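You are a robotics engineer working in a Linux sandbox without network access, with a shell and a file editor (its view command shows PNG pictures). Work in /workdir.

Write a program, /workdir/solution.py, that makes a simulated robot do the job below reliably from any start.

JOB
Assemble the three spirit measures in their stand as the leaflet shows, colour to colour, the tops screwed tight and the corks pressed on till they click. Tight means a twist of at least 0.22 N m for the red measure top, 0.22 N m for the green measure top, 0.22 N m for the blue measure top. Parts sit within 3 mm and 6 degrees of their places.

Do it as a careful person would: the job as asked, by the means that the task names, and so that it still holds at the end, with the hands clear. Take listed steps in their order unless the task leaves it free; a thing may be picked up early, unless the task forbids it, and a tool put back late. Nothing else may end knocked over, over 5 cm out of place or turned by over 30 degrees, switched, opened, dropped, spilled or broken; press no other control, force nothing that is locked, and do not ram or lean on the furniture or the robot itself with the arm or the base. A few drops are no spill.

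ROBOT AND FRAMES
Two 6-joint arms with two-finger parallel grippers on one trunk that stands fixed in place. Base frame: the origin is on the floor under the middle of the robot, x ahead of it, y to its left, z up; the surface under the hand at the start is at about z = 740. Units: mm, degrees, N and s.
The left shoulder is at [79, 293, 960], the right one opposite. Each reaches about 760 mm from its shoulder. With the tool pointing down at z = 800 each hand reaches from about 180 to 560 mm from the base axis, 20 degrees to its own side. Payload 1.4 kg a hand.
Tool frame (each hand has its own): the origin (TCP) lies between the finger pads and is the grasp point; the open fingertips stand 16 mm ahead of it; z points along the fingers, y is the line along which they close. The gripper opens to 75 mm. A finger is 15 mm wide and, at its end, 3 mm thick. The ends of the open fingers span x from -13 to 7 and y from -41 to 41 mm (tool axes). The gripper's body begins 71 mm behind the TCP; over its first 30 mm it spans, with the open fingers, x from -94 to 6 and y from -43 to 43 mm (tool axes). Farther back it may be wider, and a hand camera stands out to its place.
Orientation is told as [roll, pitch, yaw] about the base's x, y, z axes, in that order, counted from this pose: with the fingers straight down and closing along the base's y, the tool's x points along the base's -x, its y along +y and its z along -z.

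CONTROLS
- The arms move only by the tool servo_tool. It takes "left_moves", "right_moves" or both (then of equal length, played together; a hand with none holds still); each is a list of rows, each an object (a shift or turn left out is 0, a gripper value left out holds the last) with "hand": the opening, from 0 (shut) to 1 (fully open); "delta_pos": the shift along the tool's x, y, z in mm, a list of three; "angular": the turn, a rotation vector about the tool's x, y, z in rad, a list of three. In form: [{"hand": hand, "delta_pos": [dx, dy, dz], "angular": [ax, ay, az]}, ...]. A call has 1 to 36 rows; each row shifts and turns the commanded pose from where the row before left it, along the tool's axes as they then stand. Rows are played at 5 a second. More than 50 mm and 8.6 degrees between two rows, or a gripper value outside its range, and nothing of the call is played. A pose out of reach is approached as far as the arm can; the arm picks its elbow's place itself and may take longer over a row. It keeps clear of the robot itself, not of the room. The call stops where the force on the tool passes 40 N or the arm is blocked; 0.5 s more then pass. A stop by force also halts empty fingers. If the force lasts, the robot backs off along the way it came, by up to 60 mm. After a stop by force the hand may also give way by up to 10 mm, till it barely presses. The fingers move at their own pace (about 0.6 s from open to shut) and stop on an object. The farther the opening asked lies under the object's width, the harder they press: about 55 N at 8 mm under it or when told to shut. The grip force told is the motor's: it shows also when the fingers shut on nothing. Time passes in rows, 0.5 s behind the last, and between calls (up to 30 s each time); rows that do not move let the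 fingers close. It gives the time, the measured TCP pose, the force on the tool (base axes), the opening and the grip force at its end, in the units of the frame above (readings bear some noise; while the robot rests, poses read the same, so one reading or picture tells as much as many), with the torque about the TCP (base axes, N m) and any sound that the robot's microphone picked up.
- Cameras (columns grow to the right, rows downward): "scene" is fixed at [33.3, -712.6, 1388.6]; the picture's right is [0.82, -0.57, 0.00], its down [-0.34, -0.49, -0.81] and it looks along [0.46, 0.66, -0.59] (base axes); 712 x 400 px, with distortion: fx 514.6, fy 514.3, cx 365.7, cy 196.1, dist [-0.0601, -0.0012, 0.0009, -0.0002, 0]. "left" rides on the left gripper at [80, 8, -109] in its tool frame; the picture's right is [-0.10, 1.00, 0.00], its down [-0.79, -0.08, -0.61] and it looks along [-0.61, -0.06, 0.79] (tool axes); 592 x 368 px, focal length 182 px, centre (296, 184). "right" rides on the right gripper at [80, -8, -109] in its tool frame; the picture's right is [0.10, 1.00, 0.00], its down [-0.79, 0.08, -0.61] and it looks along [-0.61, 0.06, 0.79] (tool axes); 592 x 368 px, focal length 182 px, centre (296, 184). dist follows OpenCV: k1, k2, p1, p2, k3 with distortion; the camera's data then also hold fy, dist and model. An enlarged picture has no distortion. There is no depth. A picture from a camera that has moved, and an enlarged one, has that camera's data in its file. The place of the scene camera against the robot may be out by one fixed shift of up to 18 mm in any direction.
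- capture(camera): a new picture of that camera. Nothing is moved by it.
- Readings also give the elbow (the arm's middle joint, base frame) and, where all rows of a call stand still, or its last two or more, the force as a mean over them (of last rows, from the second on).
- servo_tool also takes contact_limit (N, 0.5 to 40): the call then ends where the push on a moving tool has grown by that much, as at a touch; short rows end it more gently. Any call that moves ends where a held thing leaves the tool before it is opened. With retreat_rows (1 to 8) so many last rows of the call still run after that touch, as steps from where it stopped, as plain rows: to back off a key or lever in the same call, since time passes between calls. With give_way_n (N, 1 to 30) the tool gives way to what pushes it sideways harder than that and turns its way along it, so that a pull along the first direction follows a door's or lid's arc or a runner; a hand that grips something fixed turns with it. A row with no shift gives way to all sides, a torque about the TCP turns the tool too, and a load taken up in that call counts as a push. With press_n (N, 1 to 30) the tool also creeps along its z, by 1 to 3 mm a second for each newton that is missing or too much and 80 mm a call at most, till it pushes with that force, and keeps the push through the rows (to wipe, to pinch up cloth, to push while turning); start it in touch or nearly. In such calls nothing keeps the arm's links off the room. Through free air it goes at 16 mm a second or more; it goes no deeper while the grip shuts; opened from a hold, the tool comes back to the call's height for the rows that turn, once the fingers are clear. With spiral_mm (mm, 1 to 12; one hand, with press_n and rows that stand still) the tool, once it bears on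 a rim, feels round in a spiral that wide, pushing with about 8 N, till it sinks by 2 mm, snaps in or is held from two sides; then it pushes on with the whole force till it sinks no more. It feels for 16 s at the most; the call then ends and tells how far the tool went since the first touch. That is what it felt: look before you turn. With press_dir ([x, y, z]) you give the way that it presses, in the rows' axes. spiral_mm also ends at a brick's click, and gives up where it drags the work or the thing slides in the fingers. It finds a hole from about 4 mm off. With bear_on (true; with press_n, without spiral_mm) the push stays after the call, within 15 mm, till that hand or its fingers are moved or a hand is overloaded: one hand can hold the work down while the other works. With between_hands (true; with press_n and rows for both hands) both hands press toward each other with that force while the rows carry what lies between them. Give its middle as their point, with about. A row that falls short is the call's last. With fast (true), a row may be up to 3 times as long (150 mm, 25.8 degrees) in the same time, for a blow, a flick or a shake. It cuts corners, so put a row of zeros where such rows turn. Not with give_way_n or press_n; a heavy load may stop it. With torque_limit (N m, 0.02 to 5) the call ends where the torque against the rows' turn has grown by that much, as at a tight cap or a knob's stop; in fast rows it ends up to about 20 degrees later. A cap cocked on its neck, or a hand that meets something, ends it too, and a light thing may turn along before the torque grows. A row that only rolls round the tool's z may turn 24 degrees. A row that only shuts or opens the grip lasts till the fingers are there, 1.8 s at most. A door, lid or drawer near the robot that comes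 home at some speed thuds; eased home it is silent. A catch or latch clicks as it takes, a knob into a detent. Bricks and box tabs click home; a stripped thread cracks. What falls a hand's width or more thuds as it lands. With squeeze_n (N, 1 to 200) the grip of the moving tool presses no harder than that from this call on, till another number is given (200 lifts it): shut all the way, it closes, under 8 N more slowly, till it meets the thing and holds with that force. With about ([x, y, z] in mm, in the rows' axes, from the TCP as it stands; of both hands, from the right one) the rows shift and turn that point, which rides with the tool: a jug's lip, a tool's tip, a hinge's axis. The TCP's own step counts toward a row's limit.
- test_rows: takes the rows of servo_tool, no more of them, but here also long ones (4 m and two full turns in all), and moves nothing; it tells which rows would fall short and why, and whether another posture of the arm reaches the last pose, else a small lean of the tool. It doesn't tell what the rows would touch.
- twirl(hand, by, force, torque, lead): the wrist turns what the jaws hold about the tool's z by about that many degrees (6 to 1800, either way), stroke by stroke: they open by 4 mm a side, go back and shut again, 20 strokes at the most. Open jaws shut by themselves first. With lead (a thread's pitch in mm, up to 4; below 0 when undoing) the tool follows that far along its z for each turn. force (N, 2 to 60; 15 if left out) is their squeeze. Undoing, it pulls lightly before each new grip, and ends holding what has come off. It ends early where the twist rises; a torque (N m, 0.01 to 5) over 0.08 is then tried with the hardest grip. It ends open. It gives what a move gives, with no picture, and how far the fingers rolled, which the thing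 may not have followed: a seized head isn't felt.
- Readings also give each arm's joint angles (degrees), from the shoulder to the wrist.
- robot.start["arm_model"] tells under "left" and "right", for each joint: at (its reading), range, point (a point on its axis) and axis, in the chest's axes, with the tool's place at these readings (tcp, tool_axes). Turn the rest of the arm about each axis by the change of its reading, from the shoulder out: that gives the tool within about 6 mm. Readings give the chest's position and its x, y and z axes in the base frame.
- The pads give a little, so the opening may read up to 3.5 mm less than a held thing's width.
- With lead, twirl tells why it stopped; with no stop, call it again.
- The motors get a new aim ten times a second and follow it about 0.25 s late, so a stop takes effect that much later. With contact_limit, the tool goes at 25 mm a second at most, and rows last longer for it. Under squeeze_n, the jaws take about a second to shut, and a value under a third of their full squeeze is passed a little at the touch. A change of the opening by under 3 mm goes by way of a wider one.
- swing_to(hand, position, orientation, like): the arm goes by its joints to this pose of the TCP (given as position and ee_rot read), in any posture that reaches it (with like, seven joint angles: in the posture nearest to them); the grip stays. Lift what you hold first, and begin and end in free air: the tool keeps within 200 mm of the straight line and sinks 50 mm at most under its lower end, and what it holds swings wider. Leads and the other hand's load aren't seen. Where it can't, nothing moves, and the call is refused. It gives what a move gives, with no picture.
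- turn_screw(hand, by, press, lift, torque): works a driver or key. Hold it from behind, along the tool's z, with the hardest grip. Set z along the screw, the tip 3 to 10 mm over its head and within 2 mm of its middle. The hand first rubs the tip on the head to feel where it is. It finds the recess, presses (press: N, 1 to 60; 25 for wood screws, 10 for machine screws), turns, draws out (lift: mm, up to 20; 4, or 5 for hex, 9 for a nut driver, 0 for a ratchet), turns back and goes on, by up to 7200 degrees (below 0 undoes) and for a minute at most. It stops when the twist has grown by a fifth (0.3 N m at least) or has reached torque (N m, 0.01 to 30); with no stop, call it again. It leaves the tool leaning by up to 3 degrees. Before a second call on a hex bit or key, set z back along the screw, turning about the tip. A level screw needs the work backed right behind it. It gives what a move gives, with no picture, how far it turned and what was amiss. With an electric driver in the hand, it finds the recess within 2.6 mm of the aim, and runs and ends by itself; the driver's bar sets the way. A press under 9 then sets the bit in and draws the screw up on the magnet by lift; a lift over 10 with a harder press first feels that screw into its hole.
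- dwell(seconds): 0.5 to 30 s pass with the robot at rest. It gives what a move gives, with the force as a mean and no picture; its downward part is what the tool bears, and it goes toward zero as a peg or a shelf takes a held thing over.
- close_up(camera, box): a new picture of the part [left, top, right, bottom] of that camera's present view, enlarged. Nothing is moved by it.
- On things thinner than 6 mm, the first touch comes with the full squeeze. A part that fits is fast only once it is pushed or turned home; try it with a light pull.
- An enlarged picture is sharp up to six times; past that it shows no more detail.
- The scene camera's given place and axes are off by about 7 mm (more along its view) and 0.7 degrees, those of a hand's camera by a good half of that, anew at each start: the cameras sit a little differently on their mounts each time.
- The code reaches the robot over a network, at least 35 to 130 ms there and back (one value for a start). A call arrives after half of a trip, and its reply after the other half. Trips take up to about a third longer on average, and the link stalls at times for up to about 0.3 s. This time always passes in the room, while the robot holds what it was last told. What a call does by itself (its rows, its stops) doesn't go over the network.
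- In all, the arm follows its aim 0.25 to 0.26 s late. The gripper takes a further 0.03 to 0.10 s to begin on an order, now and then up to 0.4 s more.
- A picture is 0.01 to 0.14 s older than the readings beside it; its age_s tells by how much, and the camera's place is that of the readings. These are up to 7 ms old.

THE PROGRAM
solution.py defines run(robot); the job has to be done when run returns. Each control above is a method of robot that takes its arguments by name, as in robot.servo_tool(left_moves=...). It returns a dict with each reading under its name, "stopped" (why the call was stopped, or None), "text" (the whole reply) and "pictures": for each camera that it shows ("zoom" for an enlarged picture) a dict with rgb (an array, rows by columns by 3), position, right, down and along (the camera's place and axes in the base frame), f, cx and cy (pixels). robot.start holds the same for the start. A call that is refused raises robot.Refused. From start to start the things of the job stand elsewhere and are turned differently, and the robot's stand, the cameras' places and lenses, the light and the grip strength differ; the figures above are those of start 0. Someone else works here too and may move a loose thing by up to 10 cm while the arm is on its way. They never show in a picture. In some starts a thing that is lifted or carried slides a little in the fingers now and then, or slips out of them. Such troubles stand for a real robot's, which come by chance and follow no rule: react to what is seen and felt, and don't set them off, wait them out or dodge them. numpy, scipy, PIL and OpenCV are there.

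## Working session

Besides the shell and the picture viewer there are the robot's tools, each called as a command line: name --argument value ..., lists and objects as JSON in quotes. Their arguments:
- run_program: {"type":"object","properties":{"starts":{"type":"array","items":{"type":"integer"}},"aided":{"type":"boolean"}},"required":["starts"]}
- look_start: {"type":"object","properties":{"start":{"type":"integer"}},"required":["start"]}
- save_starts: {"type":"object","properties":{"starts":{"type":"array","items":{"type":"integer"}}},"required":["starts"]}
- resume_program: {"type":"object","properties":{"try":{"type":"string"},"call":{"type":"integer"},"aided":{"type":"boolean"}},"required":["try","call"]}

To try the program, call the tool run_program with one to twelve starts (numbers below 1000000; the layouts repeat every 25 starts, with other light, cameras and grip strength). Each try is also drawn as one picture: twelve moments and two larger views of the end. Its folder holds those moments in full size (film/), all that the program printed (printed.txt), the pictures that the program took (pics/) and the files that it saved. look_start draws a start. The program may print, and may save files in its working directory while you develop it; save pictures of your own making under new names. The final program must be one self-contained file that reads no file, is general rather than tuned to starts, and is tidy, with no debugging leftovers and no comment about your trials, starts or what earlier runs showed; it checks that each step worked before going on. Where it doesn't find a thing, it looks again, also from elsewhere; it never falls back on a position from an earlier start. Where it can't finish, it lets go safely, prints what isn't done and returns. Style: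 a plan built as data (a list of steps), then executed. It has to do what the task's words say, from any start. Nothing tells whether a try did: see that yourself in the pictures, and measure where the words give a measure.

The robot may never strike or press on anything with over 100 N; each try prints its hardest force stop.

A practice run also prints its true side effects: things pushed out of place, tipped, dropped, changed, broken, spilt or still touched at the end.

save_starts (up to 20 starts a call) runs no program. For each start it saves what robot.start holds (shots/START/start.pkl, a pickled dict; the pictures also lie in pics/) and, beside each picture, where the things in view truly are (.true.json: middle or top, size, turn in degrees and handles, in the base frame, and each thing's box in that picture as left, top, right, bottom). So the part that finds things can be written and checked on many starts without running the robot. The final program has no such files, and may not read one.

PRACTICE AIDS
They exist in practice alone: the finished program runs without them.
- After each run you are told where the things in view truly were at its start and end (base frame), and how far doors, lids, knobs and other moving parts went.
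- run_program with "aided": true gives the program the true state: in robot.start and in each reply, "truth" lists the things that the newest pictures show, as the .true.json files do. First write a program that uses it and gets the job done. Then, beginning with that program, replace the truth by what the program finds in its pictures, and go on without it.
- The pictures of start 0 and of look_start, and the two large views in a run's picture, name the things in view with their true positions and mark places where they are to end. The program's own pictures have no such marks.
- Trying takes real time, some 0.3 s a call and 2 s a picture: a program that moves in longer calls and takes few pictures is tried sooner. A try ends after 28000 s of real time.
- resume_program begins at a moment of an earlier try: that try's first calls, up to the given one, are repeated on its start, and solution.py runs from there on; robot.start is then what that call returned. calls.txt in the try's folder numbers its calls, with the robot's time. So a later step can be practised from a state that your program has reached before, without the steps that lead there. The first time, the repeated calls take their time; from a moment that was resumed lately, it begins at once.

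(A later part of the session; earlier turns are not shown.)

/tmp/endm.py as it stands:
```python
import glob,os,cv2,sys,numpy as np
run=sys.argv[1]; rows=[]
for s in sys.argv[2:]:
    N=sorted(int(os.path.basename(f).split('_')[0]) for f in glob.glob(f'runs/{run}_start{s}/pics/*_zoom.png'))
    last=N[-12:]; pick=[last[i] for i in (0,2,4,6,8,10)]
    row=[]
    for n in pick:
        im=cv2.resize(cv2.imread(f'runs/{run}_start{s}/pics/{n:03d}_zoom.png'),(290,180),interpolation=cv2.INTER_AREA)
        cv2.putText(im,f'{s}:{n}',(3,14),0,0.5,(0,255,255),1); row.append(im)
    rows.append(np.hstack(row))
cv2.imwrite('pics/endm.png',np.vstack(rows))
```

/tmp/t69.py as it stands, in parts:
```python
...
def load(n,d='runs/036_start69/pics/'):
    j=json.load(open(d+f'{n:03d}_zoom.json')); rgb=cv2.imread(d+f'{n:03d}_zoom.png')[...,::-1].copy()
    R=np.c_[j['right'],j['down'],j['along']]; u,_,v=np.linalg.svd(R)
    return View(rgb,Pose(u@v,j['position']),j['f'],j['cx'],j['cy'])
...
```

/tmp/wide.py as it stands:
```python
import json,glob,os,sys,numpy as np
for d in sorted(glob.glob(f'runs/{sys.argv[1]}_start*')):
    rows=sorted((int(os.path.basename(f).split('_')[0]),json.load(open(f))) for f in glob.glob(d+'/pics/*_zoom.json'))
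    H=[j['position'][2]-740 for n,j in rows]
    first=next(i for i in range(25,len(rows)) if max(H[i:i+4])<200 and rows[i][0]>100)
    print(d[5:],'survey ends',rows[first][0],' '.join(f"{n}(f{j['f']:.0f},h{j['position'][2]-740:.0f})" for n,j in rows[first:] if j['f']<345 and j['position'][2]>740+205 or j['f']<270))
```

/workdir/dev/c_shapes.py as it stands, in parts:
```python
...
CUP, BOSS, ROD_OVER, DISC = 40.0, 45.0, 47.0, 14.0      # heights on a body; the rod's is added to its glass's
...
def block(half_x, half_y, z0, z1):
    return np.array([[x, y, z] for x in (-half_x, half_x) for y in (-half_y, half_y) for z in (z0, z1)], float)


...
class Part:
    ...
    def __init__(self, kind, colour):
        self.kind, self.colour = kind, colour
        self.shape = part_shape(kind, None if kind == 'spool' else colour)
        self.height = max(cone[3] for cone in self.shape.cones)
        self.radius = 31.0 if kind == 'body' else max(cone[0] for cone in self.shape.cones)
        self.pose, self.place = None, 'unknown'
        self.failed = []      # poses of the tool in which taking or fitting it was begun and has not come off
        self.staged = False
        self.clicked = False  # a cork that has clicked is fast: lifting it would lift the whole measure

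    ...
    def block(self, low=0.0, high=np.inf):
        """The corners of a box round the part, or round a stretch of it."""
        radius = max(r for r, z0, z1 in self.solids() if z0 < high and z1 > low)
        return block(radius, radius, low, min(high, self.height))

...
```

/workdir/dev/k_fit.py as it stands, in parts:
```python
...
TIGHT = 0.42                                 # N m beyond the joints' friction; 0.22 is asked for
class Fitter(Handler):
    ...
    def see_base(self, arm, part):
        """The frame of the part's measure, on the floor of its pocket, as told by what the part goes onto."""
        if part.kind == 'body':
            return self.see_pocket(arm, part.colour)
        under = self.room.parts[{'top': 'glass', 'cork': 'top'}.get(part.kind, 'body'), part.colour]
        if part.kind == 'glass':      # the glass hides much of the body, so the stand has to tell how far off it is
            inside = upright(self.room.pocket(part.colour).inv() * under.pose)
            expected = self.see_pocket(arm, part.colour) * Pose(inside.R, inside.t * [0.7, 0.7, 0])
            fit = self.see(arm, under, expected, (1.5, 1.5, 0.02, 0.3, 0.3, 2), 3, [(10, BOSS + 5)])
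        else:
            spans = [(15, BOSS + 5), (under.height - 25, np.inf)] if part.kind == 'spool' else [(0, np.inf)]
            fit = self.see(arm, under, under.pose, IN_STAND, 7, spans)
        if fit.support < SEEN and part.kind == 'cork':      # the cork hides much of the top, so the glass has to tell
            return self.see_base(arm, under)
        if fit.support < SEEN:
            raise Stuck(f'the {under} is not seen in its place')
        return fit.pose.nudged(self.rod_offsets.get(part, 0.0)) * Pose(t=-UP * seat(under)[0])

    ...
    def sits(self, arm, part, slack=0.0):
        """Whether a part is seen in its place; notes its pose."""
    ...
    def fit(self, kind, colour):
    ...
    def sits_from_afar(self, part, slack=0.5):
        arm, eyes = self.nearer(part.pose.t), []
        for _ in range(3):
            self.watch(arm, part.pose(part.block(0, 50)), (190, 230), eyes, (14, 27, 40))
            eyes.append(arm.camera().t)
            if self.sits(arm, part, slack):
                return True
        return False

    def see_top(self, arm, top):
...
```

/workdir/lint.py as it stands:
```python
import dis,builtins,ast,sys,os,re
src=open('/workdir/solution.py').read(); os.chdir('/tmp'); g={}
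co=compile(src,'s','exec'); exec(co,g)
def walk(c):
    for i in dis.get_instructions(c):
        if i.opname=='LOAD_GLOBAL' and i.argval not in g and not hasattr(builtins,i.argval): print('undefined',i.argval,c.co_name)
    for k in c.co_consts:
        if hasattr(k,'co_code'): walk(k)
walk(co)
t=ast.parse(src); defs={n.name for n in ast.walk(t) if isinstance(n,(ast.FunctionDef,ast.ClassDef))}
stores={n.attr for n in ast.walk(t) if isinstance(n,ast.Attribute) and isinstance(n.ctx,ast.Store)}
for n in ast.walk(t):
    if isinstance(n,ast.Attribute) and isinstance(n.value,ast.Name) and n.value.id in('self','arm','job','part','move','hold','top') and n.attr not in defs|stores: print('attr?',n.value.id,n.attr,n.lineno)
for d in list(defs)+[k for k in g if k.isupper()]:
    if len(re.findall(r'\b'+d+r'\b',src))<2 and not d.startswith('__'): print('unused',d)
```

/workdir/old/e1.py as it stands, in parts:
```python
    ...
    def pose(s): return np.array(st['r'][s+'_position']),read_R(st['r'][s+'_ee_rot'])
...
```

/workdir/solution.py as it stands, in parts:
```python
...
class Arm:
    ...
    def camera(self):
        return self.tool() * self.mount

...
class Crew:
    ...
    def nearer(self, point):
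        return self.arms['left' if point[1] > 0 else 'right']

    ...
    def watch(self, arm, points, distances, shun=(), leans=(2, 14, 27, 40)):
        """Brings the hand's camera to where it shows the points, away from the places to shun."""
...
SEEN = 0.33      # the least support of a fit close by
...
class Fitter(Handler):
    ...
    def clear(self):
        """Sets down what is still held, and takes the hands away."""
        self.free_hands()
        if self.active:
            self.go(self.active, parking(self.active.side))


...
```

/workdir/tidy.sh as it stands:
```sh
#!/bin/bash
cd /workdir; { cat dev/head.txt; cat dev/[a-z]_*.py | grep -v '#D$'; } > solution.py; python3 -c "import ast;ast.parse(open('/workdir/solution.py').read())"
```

```bash
cd /workdir; python3 - <<'E'
import glob,re,numpy as np
np.set_printoptions(precision=2,suppress=True)
res={};gaps=[];tr={}
for f in sorted(glob.glob('runs/029*_start*/out.txt')+glob.glob('runs/03*_start*/out.txt')+glob.glob('runs/019*/out.txt')):
    for l in open(f):
        m=re.match(r'\s+SITS (.*?) \[(.*?)\] tilt ([\d.]+)',l)
        if m:
            o=np.array(m.group(2).split(),float); res.setdefault('spool' if 'spool' in m.group(1) else m.group(1).split()[1],[]).append((np.hypot(*o[:2]),o[2],float(m.group(3))))
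        m=re.match(r'\s+TIGHT .* gap (\S+)',l)
        if m: gaps.append(float(m.group(1)))
        if l.startswith('TROUBLE'):
            k=re.sub(r'red|green|blue|[\d.]+$','',l.strip()); tr[k]=tr.get(k,0)+1
for k,v in res.items(): v=np.array(v); print(k,len(v),'xy',np.percentile(v[:,0],[50,98,100]),'z',np.percentile(v[:,1],[0,2,50,98,100]),'tilt',np.percentile(v[:,2],[50,98,100]))
print('gap',len(gaps),np.percentile(gaps,[0,2,50,98,100]))
for k,v in sorted(tr.items(),key=lambda kv:-kv[1]): print(v,k)
E
```

```text
body 183 xy [0.62 2.   6.17] z [-2.85 -1.54 -0.06  1.13  1.92] tilt [0.4  1.41 2.6 ]
spool 93 xy [0.54 1.02 1.22] z [-0.32 -0.15  0.05  0.86  1.47] tilt [0.2  0.42 0.6 ]
glass 98 xy [0.42 1.56 1.93] z [-1.95 -1.14  0.25  2.41  4.01] tilt [0.4  0.91 1.3 ]
top 87 xy [0.39 1.33 2.84] z [2.87 3.19 3.45 3.61 3.63] tilt [0.2 0.3 0.3]
cork 169 xy [0.13 0.56 0.77] z [-0.34 -0.24  0.24  0.79  2.17] tilt [0.1 0.4 0.4]
gap 87 [-0.65 -0.57 -0.26 -0.07  0.02]
59 TROUBLE test drop 
17 TROUBLE the spool for the  measure cannot be reached 
12 TROUBLE no good grip on the  top was found 
10 TROUBLE there is no place to set the  top down 
9 TROUBLE the  glass is not seen where it was 
8 TROUBLE the  cork was not found 
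8 TROUBLE test of the last resort 
7 TROUBLE the fingers missed the spool for the  measure 
7 TROUBLE the  cork cannot be reached 
6 TROUBLE the  glass is not seen in its place 
5 TROUBLE the spool for the  measure is not seen where it was 
5 TROUBLE the  body was not found 
5 TROUBLE the  glass cannot be reached 
5 TROUBLE the  body has been turned 
5 TROUBLE the  top cannot be reached 
4 TROUBLE the  glass does not go all the way down 
4 TROUBLE the  glass does not sit in its place 
3 TROUBLE the fingers missed the  cork 
3 TROUBLE the  top is not seen where it was 
3 TROUBLE the  cork is not seen where it was 
3 TROUBLE test after the press 
3 TROUBLE test before the press 
2 TROUBLE the  body does not go all the way down 
2 TROUBLE the arm was stopped (stopped in row 11 (left hand): the held thing left the tool; the commanded pose is now the measu one) 
2 TROUBLE the  body is not seen where it was 
2 TROUBLE the  glass is not seen in the fingers 
2 TROUBLE the  body is not seen in its place 
2 TROUBLE the  cork could not be lined up 
2 TROUBLE the  cork has not come along 
2 TROUBLE the spool for the  measure is not seen where it was set down 
1 TROUBLE the arm was stopped (stopped in row 25 (left hand): the arm was blocked; the commanded pose is now the measu one) 
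1 TROUBLE the arm was stopped (stopped in row 24 (left hand): the arm was blocked; the commanded pose is now the measu one) 
1 TROUBLE the arm was stopped (stopped in row 11 (right hand): the held thing left the tool; the commanded pose is now the measu one) 
1 TROUBLE the stand is not seen 
1 TROUBLE the  body is not seen where it was set down 
1 TROUBLE the arm was stopped (stopped in row 11 (right hand): the arm was blocked; the commanded pose is now the measu one) 
1 TROUBLE the  body has swung in the fingers 
1 TROUBLE the arm was stopped (stopped in row 10 (left hand): the held thing left the tool; the commanded pose is now the measu one) 
1 TROUBLE the  top could not be lined up 
1 TROUBLE the fingers missed the  body 
1 TROUBLE the arm was stopped (stopped in row 9 (left hand): the held thing left the tool; the commanded pose is now the measu one) 
1 TROUBLE the  glass could not be lined up 
1 TROUBLE the spool for the  measure has not come along 
1 TROUBLE the  glass has not come along 
1 TROUBLE the  body is not seen in the fingers 
1 TROUBLE the  body could not be lined up 
```

```bash
cd /workdir; cp -r dev old/dev_final2; python3 - <<'E'
def sub(f,a,b):
    s=open(f).read(); assert s.count(a)==1,(f,a,s.count(a)); open(f,'w').write(s.replace(a,b))
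f='dev/k_fit.py'
sub(f,"""3, [(10, BOSS + 5)])
""","""3, [(10, BOSS + 5)])
            if SEEN / 2 < fit.support < SEEN:      # enough of a glimpse to know that it is there
                return expected
""")
sub(f,"""        arm, eyes = self.nearer(part.pose.t), []
        for _ in range(3):
            self.watch(arm, part.pose(part.block(0, 50)), (190, 230), eyes, (14, 27, 40))
            eyes.append(arm.camera().t)
            if self.sits(arm, part, slack):
                return True
        return False
""","""        \"\"\"Whether a part is seen in its place from any of three sides; each look that fails is followed by one from elsewhere.\"\"\"
        arm = self.nearer(part.pose.t)
        for _ in range(3):
            self.watch(arm, part.pose(part.block(0, 50)), (190, 230), part.poor_eyes, (14, 27, 40))
            part.poor_eyes.append(arm.camera().t)
            if self.sits(arm, part, slack):
                part.poor_eyes.clear()
                return True
        return False
""".replace("Whether a part is seen in its place from any of three sides; each look that fails is followed by one from elsewhere.","Whether a part is seen in its place from any of three sides, none of which has failed before."))
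sub('dev/c_shapes.py',"        self.staged = False\n        self.clicked","        self.poor_eyes = []   # places of the camera from which it was not seen in its measure\n        self.staged = False\n        self.clicked")
E
diff -r old/dev_final2 dev; ./tidy.sh; python3 lint.py; awk 'length>132' solution.py; cp solution.py old/final3.py
python3 /tmp/wide.py 036; python3 /tmp/endm.py 036 77
```

```text
diff -r old/dev_final2/c_shapes.py dev/c_shapes.py
111a112
>         self.poor_eyes = []   # places of the camera from which it was not seen in its measure
diff -r old/dev_final2/k_fit.py dev/k_fit.py
39a40,41
>             if SEEN / 2 < fit.support < SEEN:      # enough of a glimpse to know that it is there
>                 return expected
190c192,193
<         arm, eyes = self.nearer(part.pose.t), []
---
>         """Whether a part is seen in its place from any of three sides, none of which has failed before."""
>         arm = self.nearer(part.pose.t)
192,193c195,196
<             self.watch(arm, part.pose(part.block(0, 50)), (190, 230), eyes, (14, 27, 40))
<             eyes.append(arm.camera().t)
---
>             self.watch(arm, part.pose(part.block(0, 50)), (190, 230), part.poor_eyes, (14, 27, 40))
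>             part.poor_eyes.append(arm.camera().t)
194a198
>                 part.poor_eyes.clear()
036_start69 survey ends 157 
036_start76 survey ends 170 700(f321,h293)
036_start77 survey ends 173 
036_start78 survey ends 164 
036_start80 survey ends 160 350(f300,h317)
036_start81 survey ends 168 
036_start85 survey ends 179 
036_start86 survey ends 196 
036_start88 survey ends 165 
036_start90 survey ends 240 
036_start92 survey ends 158 
036_start93 survey ends 245 981(f317,h289)
```

run_program --starts '[69,70,71,72,73,74,75,79,82,91,94,108]'

```text
start 69: the program ran to its end; ended at 2202 s after 1451 calls; force stops 0; side effects: none; picture: runs/037_start69/film.png
truly, at the start (base frame, mm): red measure body middle [706.0, 215.0, 781.0], turned -151.0 degrees; valve spool middle [648.0, -212.0, 750.0], turned -109.0 degrees; short sight glass middle [458.0, 111.0, 758.0], turned -101.0 degrees; green measure body middle [437.0, 21.0, 788.0], turned -120.0 degrees; valve spool middle [572.0, 87.0, 750.0], turned -93.0 degrees; medium sight glass middle [370.0, 190.0, 764.0], turned 82.0 degrees; blue measure body middle [436.0, -115.0, 797.0], turned 112.0 degrees; valve spool middle [286.0, 0.0, 750.0], turned -46.0 degrees; tall sight glass middle [497.0, 231.0, 774.0], turned 2.0 degrees; red measure top middle [640.0, -425.0, 757.0], turned 154.0 degrees; red collared cork middle [325.0, -82.0, 754.0], turned -28.0 degrees; green measure top middle [407.0, -365.0, 757.0], turned 93.0 degrees; green collared cork middle [240.0, -306.0, 754.0], turned -104.0 degrees; blue measure top middle [481.0, -586.0, 757.0], turned -173.0 degrees; blue collared cork middle [627.0, -262.0, 754.0], turned 26.0 degrees; scrap tray middle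 [510.0, 715.0, 753.0], turned -90.0 degrees
truly, at the end (base frame, mm): red measure body middle [550.0, -45.0, 789.0], turned 89.0 degrees; valve spool middle [550.0, -235.0, 803.0], turned -81.0 degrees; short sight glass middle [550.0, -45.0, 806.0], turned -140.0 degrees; green measure body middle [549.0, -141.0, 796.0], turned -91.0 degrees; valve spool middle [549.0, -141.0, 803.0], turned -124.0 degrees; medium sight glass middle [550.0, -141.0, 812.0], turned 30.0 degrees; blue measure body middle [550.0, -235.0, 805.0], turned 88.0 degrees; valve spool middle [549.0, -45.0, 803.0], turned -71.0 degrees; tall sight glass middle [550.0, -235.0, 822.0], turned -90.0 degrees; red measure top middle [550.0, -45.0, 841.0], turned -153.0 degrees; red collared cork middle [550.0, -45.0, 852.0], turned -46.0 degrees; green measure top middle [549.0, -141.0, 854.0], turned 103.0 degrees; green collared cork middle [549.0, -141.0, 865.0], turned -7.0 degrees; blue measure top middle [550.0, -235.0, 873.0], turned -159.0 degrees; blue collared cork middle [550.0, -235.0, 884.0], turned 31.0 degrees; scrap tray middle [510.0, 715.0, 753.0], turned -90.0 degrees
The red top is screwed down with 0.69 N m.
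The green top is screwed down with 0.64 N m.
The blue top is screwed down with 0.53 N m.
The three measures are assembled.

start 70: the program ran to its end; ended at 2069 s after 1430 calls; force stops 0; side effects: none; picture: runs/037_start70/film.png
truly, at the start (base frame, mm): red measure body middle [646.0, 165.0, 781.0], turned -153.0 degrees; valve spool middle [474.0, 184.0, 750.0], turned 164.0 degrees; short sight glass middle [358.0, 291.0, 758.0], turned 48.0 degrees; green measure body middle [519.0, 309.0, 788.0], turned 26.0 degrees; valve spool middle [474.0, -363.0, 750.0], turned -124.0 degrees; medium sight glass middle [422.0, 64.0, 764.0], turned -25.0 degrees; blue measure body middle [239.0, 128.0, 797.0], turned 10.0 degrees; valve spool middle [437.0, -281.0, 750.0], turned -100.0 degrees; tall sight glass middle [360.0, 421.0, 774.0], turned 6.0 degrees; red measure top middle [564.0, -464.0, 757.0], turned 176.0 degrees; red collared cork middle [627.0, -171.0, 754.0], turned 72.0 degrees; green measure top middle [310.0, -108.0, 757.0], turned 42.0 degrees; green collared cork middle [500.0, -253.0, 754.0], turned -4.0 degrees; blue measure top middle [478.0, -530.0, 757.0], turned 81.0 degrees; blue collared cork middle [628.0, -93.0, 754.0], turned 160.0 degrees
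truly, at the end (base frame, mm): red measure body middle [550.0, 55.0, 789.0], turned -92.0 degrees; valve spool middle [550.0, 54.0, 803.0], turned 147.0 degrees; short sight glass middle [550.0, 54.0, 806.0], turned 9.0 degrees; green measure body middle [550.0, -40.0, 796.0], turned -92.0 degrees; valve spool middle [549.0, -40.0, 803.0], turned -95.0 degrees; medium sight glass middle [550.0, -39.0, 812.0], turned -61.0 degrees; blue measure body middle [550.0, -135.0, 805.0], turned -92.0 degrees; valve spool middle [551.0, -135.0, 803.0], turned -87.0 degrees; tall sight glass middle [550.0, -136.0, 822.0], turned -110.0 degrees; red measure top middle [550.0, 55.0, 841.0], turned -123.0 degrees; red collared cork middle [550.0, 55.0, 852.0], turned 42.0 degrees; green measure top middle [550.0, -40.0, 854.0], turned 13.0 degrees; green collared cork middle [550.0, -40.0, 865.0], turned -18.0 degrees; blue measure top middle [550.0, -135.0, 873.0], turned 112.0 degrees; blue collared cork middle [550.0, -135.0, 884.0], turned -179.0 degrees
The red top is screwed down with 0.70 N m.
The green top is screwed down with 0.44 N m.
The blue top is screwed down with 0.45 N m.
The three measures are assembled.

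start 71: the program ran to its end; ended at 2144 s after 1420 calls; force stops 0; side effects: none; picture: runs/037_start71/film.png
truly, at the start (base frame, mm): red measure body middle [635.0, -27.0, 781.0], turned -128.0 degrees; valve spool middle [410.0, 371.0, 750.0], turned 154.0 degrees; short sight glass middle [382.0, 291.0, 758.0], turned -12.0 degrees; green measure body middle [552.0, 403.0, 788.0], turned 80.0 degrees; valve spool middle [398.0, 126.0, 750.0], turned 127.0 degrees; medium sight glass middle [809.0, 343.0, 764.0], turned 37.0 degrees; blue measure body middle [299.0, 88.0, 797.0], turned -170.0 degrees; valve spool middle [450.0, -80.0, 750.0], turned 168.0 degrees; tall sight glass middle [515.0, 197.0, 774.0], turned 15.0 degrees; red measure top middle [448.0, -299.0, 757.0], turned -32.0 degrees; red collared cork middle [311.0, -409.0, 754.0], turned -89.0 degrees; green measure top middle [364.0, -119.0, 757.0], turned -93.0 degrees; green collared cork middle [514.0, -480.0, 754.0], turned 6.0 degrees; blue measure top middle [651.0, -288.0, 757.0], turned 160.0 degrees; blue collared cork middle [557.0, -298.0, 754.0], turned -79.0 degrees
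truly, at the end (base frame, mm): red measure body middle [550.0, 55.0, 789.0], turned -92.0 degrees; valve spool middle [550.0, 55.0, 803.0], turned 123.0 degrees; short sight glass middle [550.0, 55.0, 806.0], turned -43.0 degrees; green measure body middle [550.0, -40.0, 796.0], turned 88.0 degrees; valve spool middle [550.0, -40.0, 803.0], turned 96.0 degrees; medium sight glass middle [550.0, -40.0, 812.0], turned -25.0 degrees; blue measure body middle [550.0, -135.0, 805.0], turned 88.0 degrees; valve spool middle [550.0, -134.0, 803.0], turned 153.0 degrees; tall sight glass middle [550.0, -134.0, 822.0], turned -69.0 degrees; red measure top middle [550.0, 55.0, 841.0], turned -7.0 degrees; red collared cork middle [550.0, 55.0, 852.0], turned -5.0 degrees; green measure top middle [550.0, -40.0, 854.0], turned -142.0 degrees; green collared cork middle [550.0, -40.0, 865.0], turned 59.0 degrees; blue measure top middle [550.0, -135.0, 873.0], turned 142.0 degrees; blue collared cork middle [550.0, -135.0, 884.0], turned -62.0 degrees
The red top is screwed down with 0.53 N m.
The green top is screwed down with 0.43 N m.
The blue top is screwed down with 0.51 N m.
The three measures are assembled.

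start 72: the program ran to its end; ended at 2390 s after 1642 calls; force stops 0; side effects: none; picture: runs/037_start72/film.png
truly, at the start (base frame, mm): red measure body middle [356.0, 81.0, 781.0], turned 90.0 degrees; valve spool middle [408.0, 263.0, 750.0], turned -67.0 degrees; short sight glass middle [617.0, 90.0, 758.0], turned 165.0 degrees; green measure body middle [534.0, 300.0, 788.0], turned 36.0 degrees; valve spool middle [640.0, -258.0, 750.0], turned 34.0 degrees; medium sight glass middle [717.0, 157.0, 764.0], turned -126.0 degrees; blue measure body middle [544.0, 179.0, 797.0], turned 158.0 degrees; valve spool middle [318.0, -31.0, 750.0], turned 83.0 degrees; tall sight glass middle [685.0, 363.0, 774.0], turned -103.0 degrees; red measure top middle [636.0, -528.0, 757.0], turned 58.0 degrees; red collared cork middle [544.0, -496.0, 754.0], turned 112.0 degrees; green measure top middle [416.0, -267.0, 757.0], turned 31.0 degrees; green collared cork middle [432.0, -410.0, 754.0], turned -155.0 degrees; blue measure top middle [421.0, -103.0, 757.0], turned -91.0 degrees; blue collared cork middle [650.0, -164.0, 754.0], turned 51.0 degrees; scrap tray middle [510.0, 765.0, 753.0], turned -90.0 degrees
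truly, at the end (base frame, mm): red measure body middle [550.0, 5.0, 789.0], turned 88.0 degrees; valve spool middle [549.0, 5.0, 803.0], turned -96.0 degrees; short sight glass middle [550.0, 5.0, 806.0], turned 145.0 degrees; green measure body middle [550.0, -90.0, 796.0], turned -92.0 degrees; valve spool middle [550.0, -185.0, 803.0], turned 46.0 degrees; medium sight glass middle [550.0, -89.0, 812.0], turned 178.0 degrees; blue measure body middle [550.0, -185.0, 805.0], turned 88.0 degrees; valve spool middle [550.0, -90.0, 803.0], turned 53.0 degrees; tall sight glass middle [550.0, -185.0, 822.0], turned -166.0 degrees; red measure top middle [550.0, 5.0, 841.0], turned 69.0 degrees; green measure top middle [550.0, -90.0, 854.0], turned 42.0 degrees; green collared cork middle [550.0, -90.0, 865.0], turned -113.0 degrees; blue measure top middle [550.0, -185.0, 873.0], turned -120.0 degrees; blue collared cork middle [550.0, -185.0, 884.0], turned 33.0 degrees
The red top is screwed down with 0.44 N m.
The green top is screwed down with 0.51 N m.
The blue top is screwed down with 0.42 N m.
The three measures are assembled.

start 73: the program ran to its end; ended at 2300 s after 1573 calls; force stops 0; side effects: none; picture: runs/037_start73/film.png
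truly, at the start (base frame, mm): red measure body middle [355.0, -172.0, 781.0], turned -134.0 degrees; valve spool middle [663.0, 6.0, 750.0], turned -106.0 degrees; short sight glass middle [540.0, 279.0, 758.0], turned 169.0 degrees; green measure body middle [716.0, 280.0, 788.0], turned -69.0 degrees; valve spool middle [636.0, 119.0, 750.0], turned -58.0 degrees; medium sight glass middle [756.0, 165.0, 764.0], turned 95.0 degrees; blue measure body middle [448.0, 258.0, 797.0], turned 117.0 degrees; valve spool middle [677.0, -146.0, 750.0], turned 96.0 degrees; tall sight glass middle [528.0, 139.0, 774.0], turned -45.0 degrees; red measure top middle [322.0, -268.0, 757.0], turned 77.0 degrees; red collared cork middle [325.0, -369.0, 754.0], turned 175.0 degrees; green measure top middle [506.0, -527.0, 757.0], turned 33.0 degrees; green collared cork middle [456.0, -595.0, 754.0], turned -75.0 degrees; blue measure top middle [510.0, -396.0, 757.0], turned -119.0 degrees; blue collared cork middle [335.0, -88.0, 754.0], turned 144.0 degrees; scrap tray middle [510.0, 715.0, 753.0], turned -90.0 degrees
truly, at the end (base frame, mm): red measure body middle [550.0, -45.0, 789.0], turned -92.0 degrees; valve spool middle [550.0, -139.0, 803.0], turned -153.0 degrees; short sight glass middle [550.0, -45.0, 806.0], turned 138.0 degrees; green measure body middle [550.0, -140.0, 796.0], turned -92.0 degrees; medium sight glass middle [550.0, -139.0, 812.0], turned 30.0 degrees; blue measure body middle [550.0, -235.0, 805.0], turned 89.0 degrees; valve spool middle [551.0, -235.0, 803.0], turned 85.0 degrees; tall sight glass middle [550.0, -235.0, 822.0], turned -86.0 degrees; red measure top middle [550.0, -45.0, 841.0], turned 52.0 degrees; red collared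 cork middle [550.0, -45.0, 852.0], turned -104.0 degrees; green measure top middle [550.0, -140.0, 854.0], turned 36.0 degrees; green collared cork middle [550.0, -140.0, 865.0], turned -24.0 degrees; blue measure top middle [550.0, -235.0, 873.0], turned -115.0 degrees; blue collared cork middle [550.0, -235.0, 884.0], turned 113.0 degrees; scrap tray middle [510.0, 715.0, 753.0], turned -90.0 degrees; cracked roller middle [350.0, 850.0, 748.0], turned 90.0 degrees
The red top is screwed down with 0.43 N m.
The green top is screwed down with 0.45 N m.
The blue top is screwed down with 0.47 N m.
The three measures are assembled.

start 74: the program ran to its end; ended at 4059 s after 2491 calls; force stops 0; side effects: none; picture: runs/037_start74/film.png
truly, at the start (base frame, mm): red measure body middle [438.0, 273.0, 781.0], turned -36.0 degrees; valve spool middle [374.0, 62.0, 750.0], turned 56.0 degrees; short sight glass middle [591.0, 288.0, 758.0], turned -129.0 degrees; green measure body middle [487.0, 139.0, 788.0], turned -154.0 degrees; valve spool middle [518.0, -263.0, 750.0], turned -134.0 degrees; blue measure body middle [533.0, 501.0, 797.0], turned -86.0 degrees; valve spool middle [346.0, -298.0, 750.0], turned 9.0 degrees; tall sight glass middle [474.0, 410.0, 774.0], turned 3.0 degrees; red measure top middle [430.0, -338.0, 757.0], turned 60.0 degrees; red collared cork middle [317.0, -365.0, 754.0], turned -45.0 degrees; green measure top middle [413.0, -79.0, 757.0], turned 15.0 degrees; green collared cork middle [593.0, -495.0, 754.0], turned -37.0 degrees; blue measure top middle [618.0, -43.0, 757.0], turned 41.0 degrees; blue collared cork middle [519.0, -370.0, 754.0], turned 150.0 degrees
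truly, at the end (base frame, mm): red measure body middle [619.0, 63.0, 760.0], turned -52.0 degrees; valve spool middle [374.0, 62.0, 750.0], turned 56.0 degrees; short sight glass middle [591.0, 288.0, 758.0], turned -129.0 degrees; green measure body middle [550.0, -40.0, 796.0], turned -92.0 degrees; valve spool middle [550.0, -134.0, 803.0], turned -125.0 degrees; medium sight glass middle [550.0, -40.0, 812.0], turned 165.0 degrees; blue measure body middle [550.0, -135.0, 805.0], turned 88.0 degrees; valve spool middle [550.0, -40.0, 803.0], turned 6.0 degrees; tall sight glass middle [550.0, -134.0, 822.0], turned -85.0 degrees; red measure top middle [430.0, -338.0, 757.0], turned 60.0 degrees; red collared cork middle [317.0, -365.0, 754.0], turned -45.0 degrees; green measure top middle [550.0, -40.0, 854.0], turned -26.0 degrees; green collared cork middle [550.0, -40.0, 865.0], turned 15.0 degrees; blue measure top middle [550.0, -135.0, 873.0], turned 41.0 degrees; blue collared cork middle [550.0, -135.0, 884.0], turned 180.0 degrees; pink pane middle [424.0, -828.0, 750.0], turned -54.0 degrees
Not done: fitting the body of the red measure (the red body was not found).
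Not done: fitting the spool of the red measure (an earlier step failed).
Not done: fitting the glass of the red measure (an earlier step failed).
Not done: fitting the top of the red measure (an earlier step failed).
Not done: screwing the red top tight (an earlier step failed).
The green top is screwed down with 0.48 N m.
The blue top is screwed down with 0.48 N m.
Not done: fitting the cork of the red measure (an earlier step failed).
Not done: checking the red measure (an earlier step failed).

start 75: the program ran to its end; ended at 2137 s after 1451 calls; force stops 0; side effects: none; picture: runs/037_start75/film.png
truly, at the start (base frame, mm): red measure body middle [551.0, 147.0, 781.0], turned 62.0 degrees; valve spool middle [398.0, -37.0, 750.0], turned -161.0 degrees; short sight glass middle [299.0, 213.0, 758.0], turned 167.0 degrees; green measure body middle [444.0, 307.0, 788.0], turned 127.0 degrees; valve spool middle [434.0, 190.0, 750.0], turned 124.0 degrees; medium sight glass middle [321.0, -67.0, 764.0], turned -39.0 degrees; blue measure body middle [592.0, 253.0, 797.0], turned -84.0 degrees; valve spool middle [634.0, 13.0, 750.0], turned -103.0 degrees; tall sight glass middle [621.0, -103.0, 774.0], turned 26.0 degrees; red measure top middle [507.0, -350.0, 757.0], turned 80.0 degrees; red collared cork middle [673.0, -212.0, 754.0], turned 45.0 degrees; green measure top middle [583.0, -461.0, 757.0], turned 41.0 degrees; green collared cork middle [622.0, -297.0, 754.0], turned 148.0 degrees; blue measure top middle [396.0, -251.0, 757.0], turned -26.0 degrees; blue collared cork middle [274.0, -191.0, 754.0], turned -133.0 degrees
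truly, at the end (base frame, mm): red measure body middle [550.0, -45.0, 789.0], turned 88.0 degrees; valve spool middle [550.0, -140.0, 803.0], turned 127.0 degrees; short sight glass middle [550.0, -45.0, 806.0], turned 112.0 degrees; green measure body middle [550.0, -140.0, 796.0], turned 89.0 degrees; valve spool middle [550.0, -45.0, 803.0], turned 117.0 degrees; medium sight glass middle [550.0, -140.0, 812.0], turned -79.0 degrees; blue measure body middle [550.0, -235.0, 805.0], turned -92.0 degrees; valve spool middle [550.0, -235.0, 803.0], turned -103.0 degrees; tall sight glass middle [550.0, -235.0, 822.0], turned 10.0 degrees; red measure top middle [550.0, -45.0, 841.0], turned 153.0 degrees; red collared cork middle [550.0, -45.0, 852.0], turned 23.0 degrees; green measure top middle [550.0, -140.0, 854.0], turned 59.0 degrees; green collared cork middle [550.0, -140.0, 865.0], turned 173.0 degrees; blue measure top middle [550.0, -235.0, 873.0], turned -49.0 degrees; blue collared cork middle [550.0, -235.0, 884.0], turned 175.0 degrees; scrap tray middle [510.0, 715.0, 753.0], turned -90.0 degrees
The red top is screwed down with 0.53 N m.
The green top is screwed down with 0.83 N m.
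The blue top is screwed down with 0.44 N m.
The three measures are assembled.

start 79: the program ran to its end; ended at 2259 s after 1500 calls; force stops 0; side effects: none; picture: runs/037_start79/film.png
truly, at the start (base frame, mm): red measure body middle [627.0, 93.0, 781.0], turned 128.0 degrees; valve spool middle [669.0, -14.0, 750.0], turned 59.0 degrees; short sight glass middle [615.0, 224.0, 758.0], turned -180.0 degrees; green measure body middle [483.0, 394.0, 788.0], turned 130.0 degrees; valve spool middle [471.0, 47.0, 750.0], turned 142.0 degrees; medium sight glass middle [301.0, -99.0, 764.0], turned 23.0 degrees; blue measure body middle [400.0, 239.0, 797.0], turned 144.0 degrees; valve spool middle [628.0, -87.0, 750.0], turned -165.0 degrees; tall sight glass middle [460.0, 152.0, 774.0], turned 61.0 degrees; red measure top middle [501.0, -331.0, 757.0], turned 9.0 degrees; red collared cork middle [737.0, -369.0, 754.0], turned -118.0 degrees; green measure top middle [444.0, -521.0, 757.0], turned -130.0 degrees; green collared cork middle [364.0, -114.0, 754.0], turned 5.0 degrees; blue measure top middle [601.0, -446.0, 757.0], turned 156.0 degrees; blue collared cork middle [355.0, -217.0, 754.0], turned 151.0 degrees; scrap tray middle [510.0, 765.0, 753.0], turned -90.0 degrees
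truly, at the end (base frame, mm): red measure body middle [550.0, 5.0, 789.0], turned 88.0 degrees; valve spool middle [550.0, -89.0, 803.0], turned 35.0 degrees; short sight glass middle [550.0, 5.0, 806.0], turned 143.0 degrees; green measure body middle [550.0, -89.0, 796.0], turned 88.0 degrees; valve spool middle [551.0, 5.0, 803.0], turned 107.0 degrees; medium sight glass middle [550.0, -90.0, 812.0], turned -93.0 degrees; blue measure body middle [550.0, -185.0, 805.0], turned 88.0 degrees; valve spool middle [551.0, -185.0, 803.0], turned -168.0 degrees; tall sight glass middle [550.0, -184.0, 822.0], turned 28.0 degrees; red measure top middle [550.0, 5.0, 841.0], turned 42.0 degrees; red collared cork middle [550.0, 5.0, 852.0], turned -77.0 degrees; green measure top middle [550.0, -89.0, 854.0], turned -81.0 degrees; green collared cork middle [550.0, -89.0, 865.0], turned -3.0 degrees; blue measure top middle [550.0, -185.0, 873.0], turned 169.0 degrees; blue collared cork middle [550.0, -185.0, 884.0], turned 150.0 degrees
The red top is screwed down with 0.46 N m.
The green top is screwed down with 0.46 N m.
The blue top is screwed down with 0.43 N m.
The three measures are assembled.

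start 82: the program ran to its end; ended at 2292 s after 1597 calls; force stops 0; side effects: none; picture: runs/037_start82/film.png
truly, at the start (base frame, mm): red measure body middle [398.0, 134.0, 781.0], turned 102.0 degrees; valve spool middle [503.0, 194.0, 750.0], turned 23.0 degrees; short sight glass middle [459.0, -48.0, 758.0], turned -45.0 degrees; green measure body middle [761.0, 261.0, 788.0], turned -165.0 degrees; valve spool middle [446.0, -167.0, 750.0], turned 136.0 degrees; medium sight glass middle [383.0, -71.0, 764.0], turned -114.0 degrees; blue measure body middle [580.0, 166.0, 797.0], turned 171.0 degrees; valve spool middle [667.0, -216.0, 750.0], turned -79.0 degrees; tall sight glass middle [568.0, 293.0, 774.0], turned -82.0 degrees; red measure top middle [482.0, -525.0, 757.0], turned 178.0 degrees; red collared cork middle [386.0, -233.0, 754.0], turned 116.0 degrees; green measure top middle [544.0, -337.0, 757.0], turned 4.0 degrees; green collared cork middle [614.0, -142.0, 754.0], turned -82.0 degrees; blue measure top middle [460.0, -266.0, 757.0], turned -67.0 degrees; blue collared cork middle [603.0, -22.0, 754.0], turned 135.0 degrees
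truly, at the end (base frame, mm): red measure body middle [550.0, 5.0, 789.0], turned 89.0 degrees; short sight glass middle [550.0, 4.0, 806.0], turned -75.0 degrees; green measure body middle [550.0, -90.0, 796.0], turned 88.0 degrees; valve spool middle [550.0, -89.0, 803.0], turned 134.0 degrees; medium sight glass middle [550.0, -89.0, 812.0], turned -139.0 degrees; blue measure body middle [550.0, -185.0, 805.0], turned 89.0 degrees; valve spool middle [550.0, -185.0, 803.0], turned -72.0 degrees; tall sight glass middle [550.0, -185.0, 822.0], turned -151.0 degrees; red measure top middle [550.0, 5.0, 841.0], turned -152.0 degrees; red collared cork middle [550.0, 5.0, 852.0], turned 132.0 degrees; green measure top middle [550.0, -90.0, 854.0], turned -10.0 degrees; green collared cork middle [550.0, -90.0, 865.0], turned -115.0 degrees; blue measure top middle [550.0, -185.0, 873.0], turned -117.0 degrees; blue collared cork middle [550.0, -185.0, 884.0], turned 44.0 degrees; scrap tray middle [510.0, 765.0, 753.0], turned -90.0 degrees
The red top is screwed down with 0.55 N m.
The green top is screwed down with 0.53 N m.
The blue top is screwed down with 0.46 N m.
The three measures are assembled.

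start 91: the program ran to its end; ended at 2121 s after 1457 calls; force stops 0; side effects: none; picture: runs/037_start91/film.png
truly, at the start (base frame, mm): red measure body middle [475.0, 521.0, 781.0], turned 87.0 degrees; valve spool middle [564.0, 334.0, 750.0], turned -32.0 degrees; short sight glass middle [599.0, 247.0, 758.0], turned -43.0 degrees; green measure body middle [498.0, 404.0, 788.0], turned -136.0 degrees; valve spool middle [470.0, 167.0, 750.0], turned 1.0 degrees; medium sight glass middle [640.0, 126.0, 764.0], turned -59.0 degrees; blue measure body middle [401.0, 310.0, 797.0], turned -22.0 degrees; valve spool middle [424.0, 199.0, 750.0], turned 158.0 degrees; tall sight glass middle [338.0, 167.0, 774.0], turned -165.0 degrees; red measure top middle [244.0, -281.0, 757.0], turned -158.0 degrees; red collared cork middle [447.0, -213.0, 754.0], turned 62.0 degrees; green measure top middle [321.0, -76.0, 757.0], turned 54.0 degrees; green collared cork middle [376.0, -446.0, 754.0], turned -155.0 degrees; blue measure top middle [664.0, 4.0, 757.0], turned 84.0 degrees; blue collared cork middle [475.0, 105.0, 754.0], turned 114.0 degrees
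truly, at the end (base frame, mm): red measure body middle [550.0, 106.0, 789.0], turned 88.0 degrees; valve spool middle [550.0, -84.0, 803.0], turned -79.0 degrees; short sight glass middle [550.0, 106.0, 806.0], turned -78.0 degrees; green measure body middle [550.0, 10.0, 796.0], turned -92.0 degrees; valve spool middle [550.0, 11.0, 803.0], turned -10.0 degrees; medium sight glass middle [550.0, 10.0, 812.0], turned -63.0 degrees; blue measure body middle [550.0, -85.0, 805.0], turned -92.0 degrees; valve spool middle [549.0, 105.0, 803.0], turned 140.0 degrees; tall sight glass middle [550.0, -85.0, 822.0], turned 154.0 degrees; red collared cork middle [550.0, 106.0, 852.0], turned 90.0 degrees; green measure top middle [550.0, 10.0, 854.0], turned 73.0 degrees; green collared cork middle [550.0, 10.0, 865.0], turned -103.0 degrees; blue measure top middle [550.0, -85.0, 873.0], turned 74.0 degrees; blue collared cork middle [550.0, -85.0, 884.0], turned 135.0 degrees; pink pane middle [424.0, -778.0, 750.0], turned -54.0 degrees
The red top is screwed down with 0.45 N m.
The green top is screwed down with 0.98 N m.
The blue top is screwed down with 0.43 N m.
The three measures are assembled.

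start 94: the program ran to its end; ended at 2139 s after 1454 calls; force stops 0; side effects: none; picture: runs/037_start94/film.png
truly, at the start (base frame, mm): red measure body middle [706.0, 215.0, 781.0], turned -151.0 degrees; valve spool middle [648.0, -212.0, 750.0], turned -109.0 degrees; short sight glass middle [458.0, 111.0, 758.0], turned -101.0 degrees; green measure body middle [437.0, 21.0, 788.0], turned -120.0 degrees; valve spool middle [572.0, 87.0, 750.0], turned -93.0 degrees; medium sight glass middle [370.0, 190.0, 764.0], turned 82.0 degrees; blue measure body middle [436.0, -115.0, 797.0], turned 112.0 degrees; valve spool middle [286.0, 0.0, 750.0], turned -46.0 degrees; tall sight glass middle [497.0, 231.0, 774.0], turned 2.0 degrees; red measure top middle [640.0, -425.0, 757.0], turned 154.0 degrees; red collared cork middle [325.0, -82.0, 754.0], turned -28.0 degrees; green measure top middle [407.0, -365.0, 757.0], turned 93.0 degrees; green collared cork middle [240.0, -306.0, 754.0], turned -104.0 degrees; blue measure top middle [481.0, -586.0, 757.0], turned -173.0 degrees; blue collared cork middle [627.0, -262.0, 754.0], turned 26.0 degrees; scrap tray middle [510.0, 715.0, 753.0], turned -90.0 degrees
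truly, at the end (base frame, mm): valve spool middle [550.0, -235.0, 803.0], turned -81.0 degrees; short sight glass middle [550.0, -45.0, 806.0], turned -147.0 degrees; green measure body middle [550.0, -140.0, 796.0], turned -92.0 degrees; valve spool middle [550.0, -140.0, 803.0], turned -117.0 degrees; medium sight glass middle [550.0, -140.0, 812.0], turned 34.0 degrees; blue measure body middle [550.0, -235.0, 805.0], turned 88.0 degrees; valve spool middle [550.0, -45.0, 803.0], turned -60.0 degrees; tall sight glass middle [550.0, -235.0, 822.0], turned -92.0 degrees; red measure top middle [550.0, -45.0, 841.0], turned -161.0 degrees; red collared cork middle [550.0, -45.0, 852.0], turned -37.0 degrees; green measure top middle [550.0, -140.0, 854.0], turned 111.0 degrees; green collared cork middle [550.0, -140.0, 865.0], turned -7.0 degrees; blue measure top middle [550.0, -235.0, 873.0], turned -156.0 degrees; blue collared cork middle [550.0, -235.0, 884.0], turned -36.0 degrees; scrap tray middle [510.0, 715.0, 753.0], turned -90.0 degrees; cracked roller middle [350.0, 850.0, 748.0], turned 90.0 degrees
The red top is screwed down with 0.45 N m.
The green top is screwed down with 0.59 N m.
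The blue top is screwed down with 0.52 N m.
The three measures are assembled.

start 108: the program ran to its end; ended at 2171 s after 1453 calls; force stops 0; side effects: none; picture: runs/037_start108/film.png
truly, at the start (base frame, mm): red measure body middle [697.0, 389.0, 781.0], turned -118.0 degrees; valve spool middle [652.0, 69.0, 750.0], turned 151.0 degrees; short sight glass middle [473.0, 217.0, 758.0], turned 91.0 degrees; green measure body middle [320.0, 464.0, 788.0], turned -86.0 degrees; valve spool middle [394.0, 339.0, 750.0], turned -83.0 degrees; medium sight glass middle [413.0, 400.0, 764.0], turned -151.0 degrees; blue measure body middle [487.0, 319.0, 797.0], turned -41.0 degrees; valve spool middle [447.0, 25.0, 750.0], turned 172.0 degrees; tall sight glass middle [325.0, 129.0, 774.0], turned -58.0 degrees; red measure top middle [613.0, -188.0, 757.0], turned -47.0 degrees; red collared cork middle [424.0, 134.0, 754.0], turned -101.0 degrees; green measure top middle [484.0, -367.0, 757.0], turned 13.0 degrees; green collared cork middle [384.0, -190.0, 754.0], turned -95.0 degrees; blue measure top middle [449.0, -72.0, 757.0], turned -28.0 degrees; blue collared cork middle [460.0, -266.0, 754.0], turned 170.0 degrees; pink pane middle [424.0, -728.0, 750.0], turned -54.0 degrees
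truly, at the end (base frame, mm): red measure body middle [550.0, 156.0, 789.0], turned -92.0 degrees; valve spool middle [550.0, -34.0, 803.0], turned 142.0 degrees; short sight glass middle [549.0, 156.0, 806.0], turned 88.0 degrees; green measure body middle [550.0, 60.0, 796.0], turned -92.0 degrees; valve spool middle [550.0, 156.0, 803.0], turned -160.0 degrees; medium sight glass middle [549.0, 60.0, 812.0], turned 160.0 degrees; blue measure body middle [550.0, -34.0, 805.0], turned -92.0 degrees; valve spool middle [550.0, 60.0, 803.0], turned -150.0 degrees; tall sight glass middle [550.0, -34.0, 822.0], turned -89.0 degrees; red measure top middle [550.0, 156.0, 841.0], turned 19.0 degrees; red collared cork middle [550.0, 156.0, 852.0], turned -92.0 degrees; green measure top middle [550.0, 60.0, 854.0], turned 3.0 degrees; green collared cork middle [550.0, 60.0, 865.0], turned -72.0 degrees; blue measure top middle [550.0, -34.0, 873.0], turned -47.0 degrees; blue collared cork middle [550.0, -34.0, 884.0], turned -165.0 degrees; pink pane middle [424.0, -728.0, 750.0], turned -54.0 degrees
The red top is screwed down with 0.52 N m.
The green top is screwed down with 0.60 N m.
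The blue top is screwed down with 0.47 N m.
The three measures are assembled.
```

```bash
cd /workdir; python3 /tmp/wide.py 037 | cut -c1-330; python3 - <<'E'
import json,glob,os,numpy as np,cv2
d='runs/037_start74'
rows=sorted((int(os.path.basename(f).split('_')[0]),json.load(open(f))) for f in glob.glob(d+'/pics/*_zoom.json'))
sel=[(n,j) for n,j in rows if 160<n<300]
print([(n,[int(v) for v in j['position']]) for n,j in sel][:30])
ims=[]
for n,j in sel[:30]:
    im=cv2.resize(cv2.imread(d+f'/pics/{n:03d}_zoom.png'),(290,180),interpolation=cv2.INTER_AREA); cv2.putText(im,str(n),(3,14),0,0.5,(0,255,255),1); ims.append(im)
cv2.imwrite('pics/s74.png',np.vstack([np.hstack(ims[i:i+6]) for i in range(0,30,6)]))
E
```

```text
037_start108 survey ends 256 
037_start69 survey ends 157 1380(f321,h289)
037_start70 survey ends 171 
037_start71 survey ends 157 
037_start72 survey ends 234 
037_start73 survey ends 162 
037_start74 survey ends 162 338(f301,h316) 346(f323,h283) 355(f304,h321) 396(f306,h311) 404(f306,h311) 454(f320,h288) 640(f305,h316) 648(f321,h283) 654(f332,h318) 658(f344,h281) 686(f308,h310) 694(f305,h309) 738(f321,h288) 853(f344,h310) 908(f306,h317) 922(f332,h318) 925(f344,h280) 953(f306,h309) 960(f304,h308) 1172(f305,h316) 1
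037_start75 survey ends 169 
037_start79 survey ends 173 
037_start82 survey ends 180 
037_start91 survey ends 155 
037_start94 survey ends 221 405(f315,h290)
[(162, [471, -45, 842]), (164, [473, -40, 806]), (166, [474, -43, 794]), (171, [470, -44, 814]), (174, [248, -393, 804]), (183, [254, -398, 793]), (191, [309, 251, 911]), (193, [311, 249, 877]), (195, [310, 248, 867]), (200, [307, 250, 896]), (208, [430, 122, 951]), (211, [530, 187, 957]), (214, [361, 78, 1016]), (215, [361, 78, 1016]), (217, [361, 78, 1016]), (218, [361, 78, 1016]), (219, [361, 78, 1016]), (224, [262, -159, 1062]), (225, [262, -159, 1062]), (227, [262, -159, 1062]), (228, [262, -159, 1062]), (229, [262, -159, 1062]), (230, [262, -159, 1062]), (231, [262, -159, 1062]), (232, [262, -159, 1062]), (237, [290, 346, 1074]), (238, [290, 346, 1074]), (240, [290, 346, 1074]), (241, [290, 346, 1074]), (242, [290, 346, 1074])]
```

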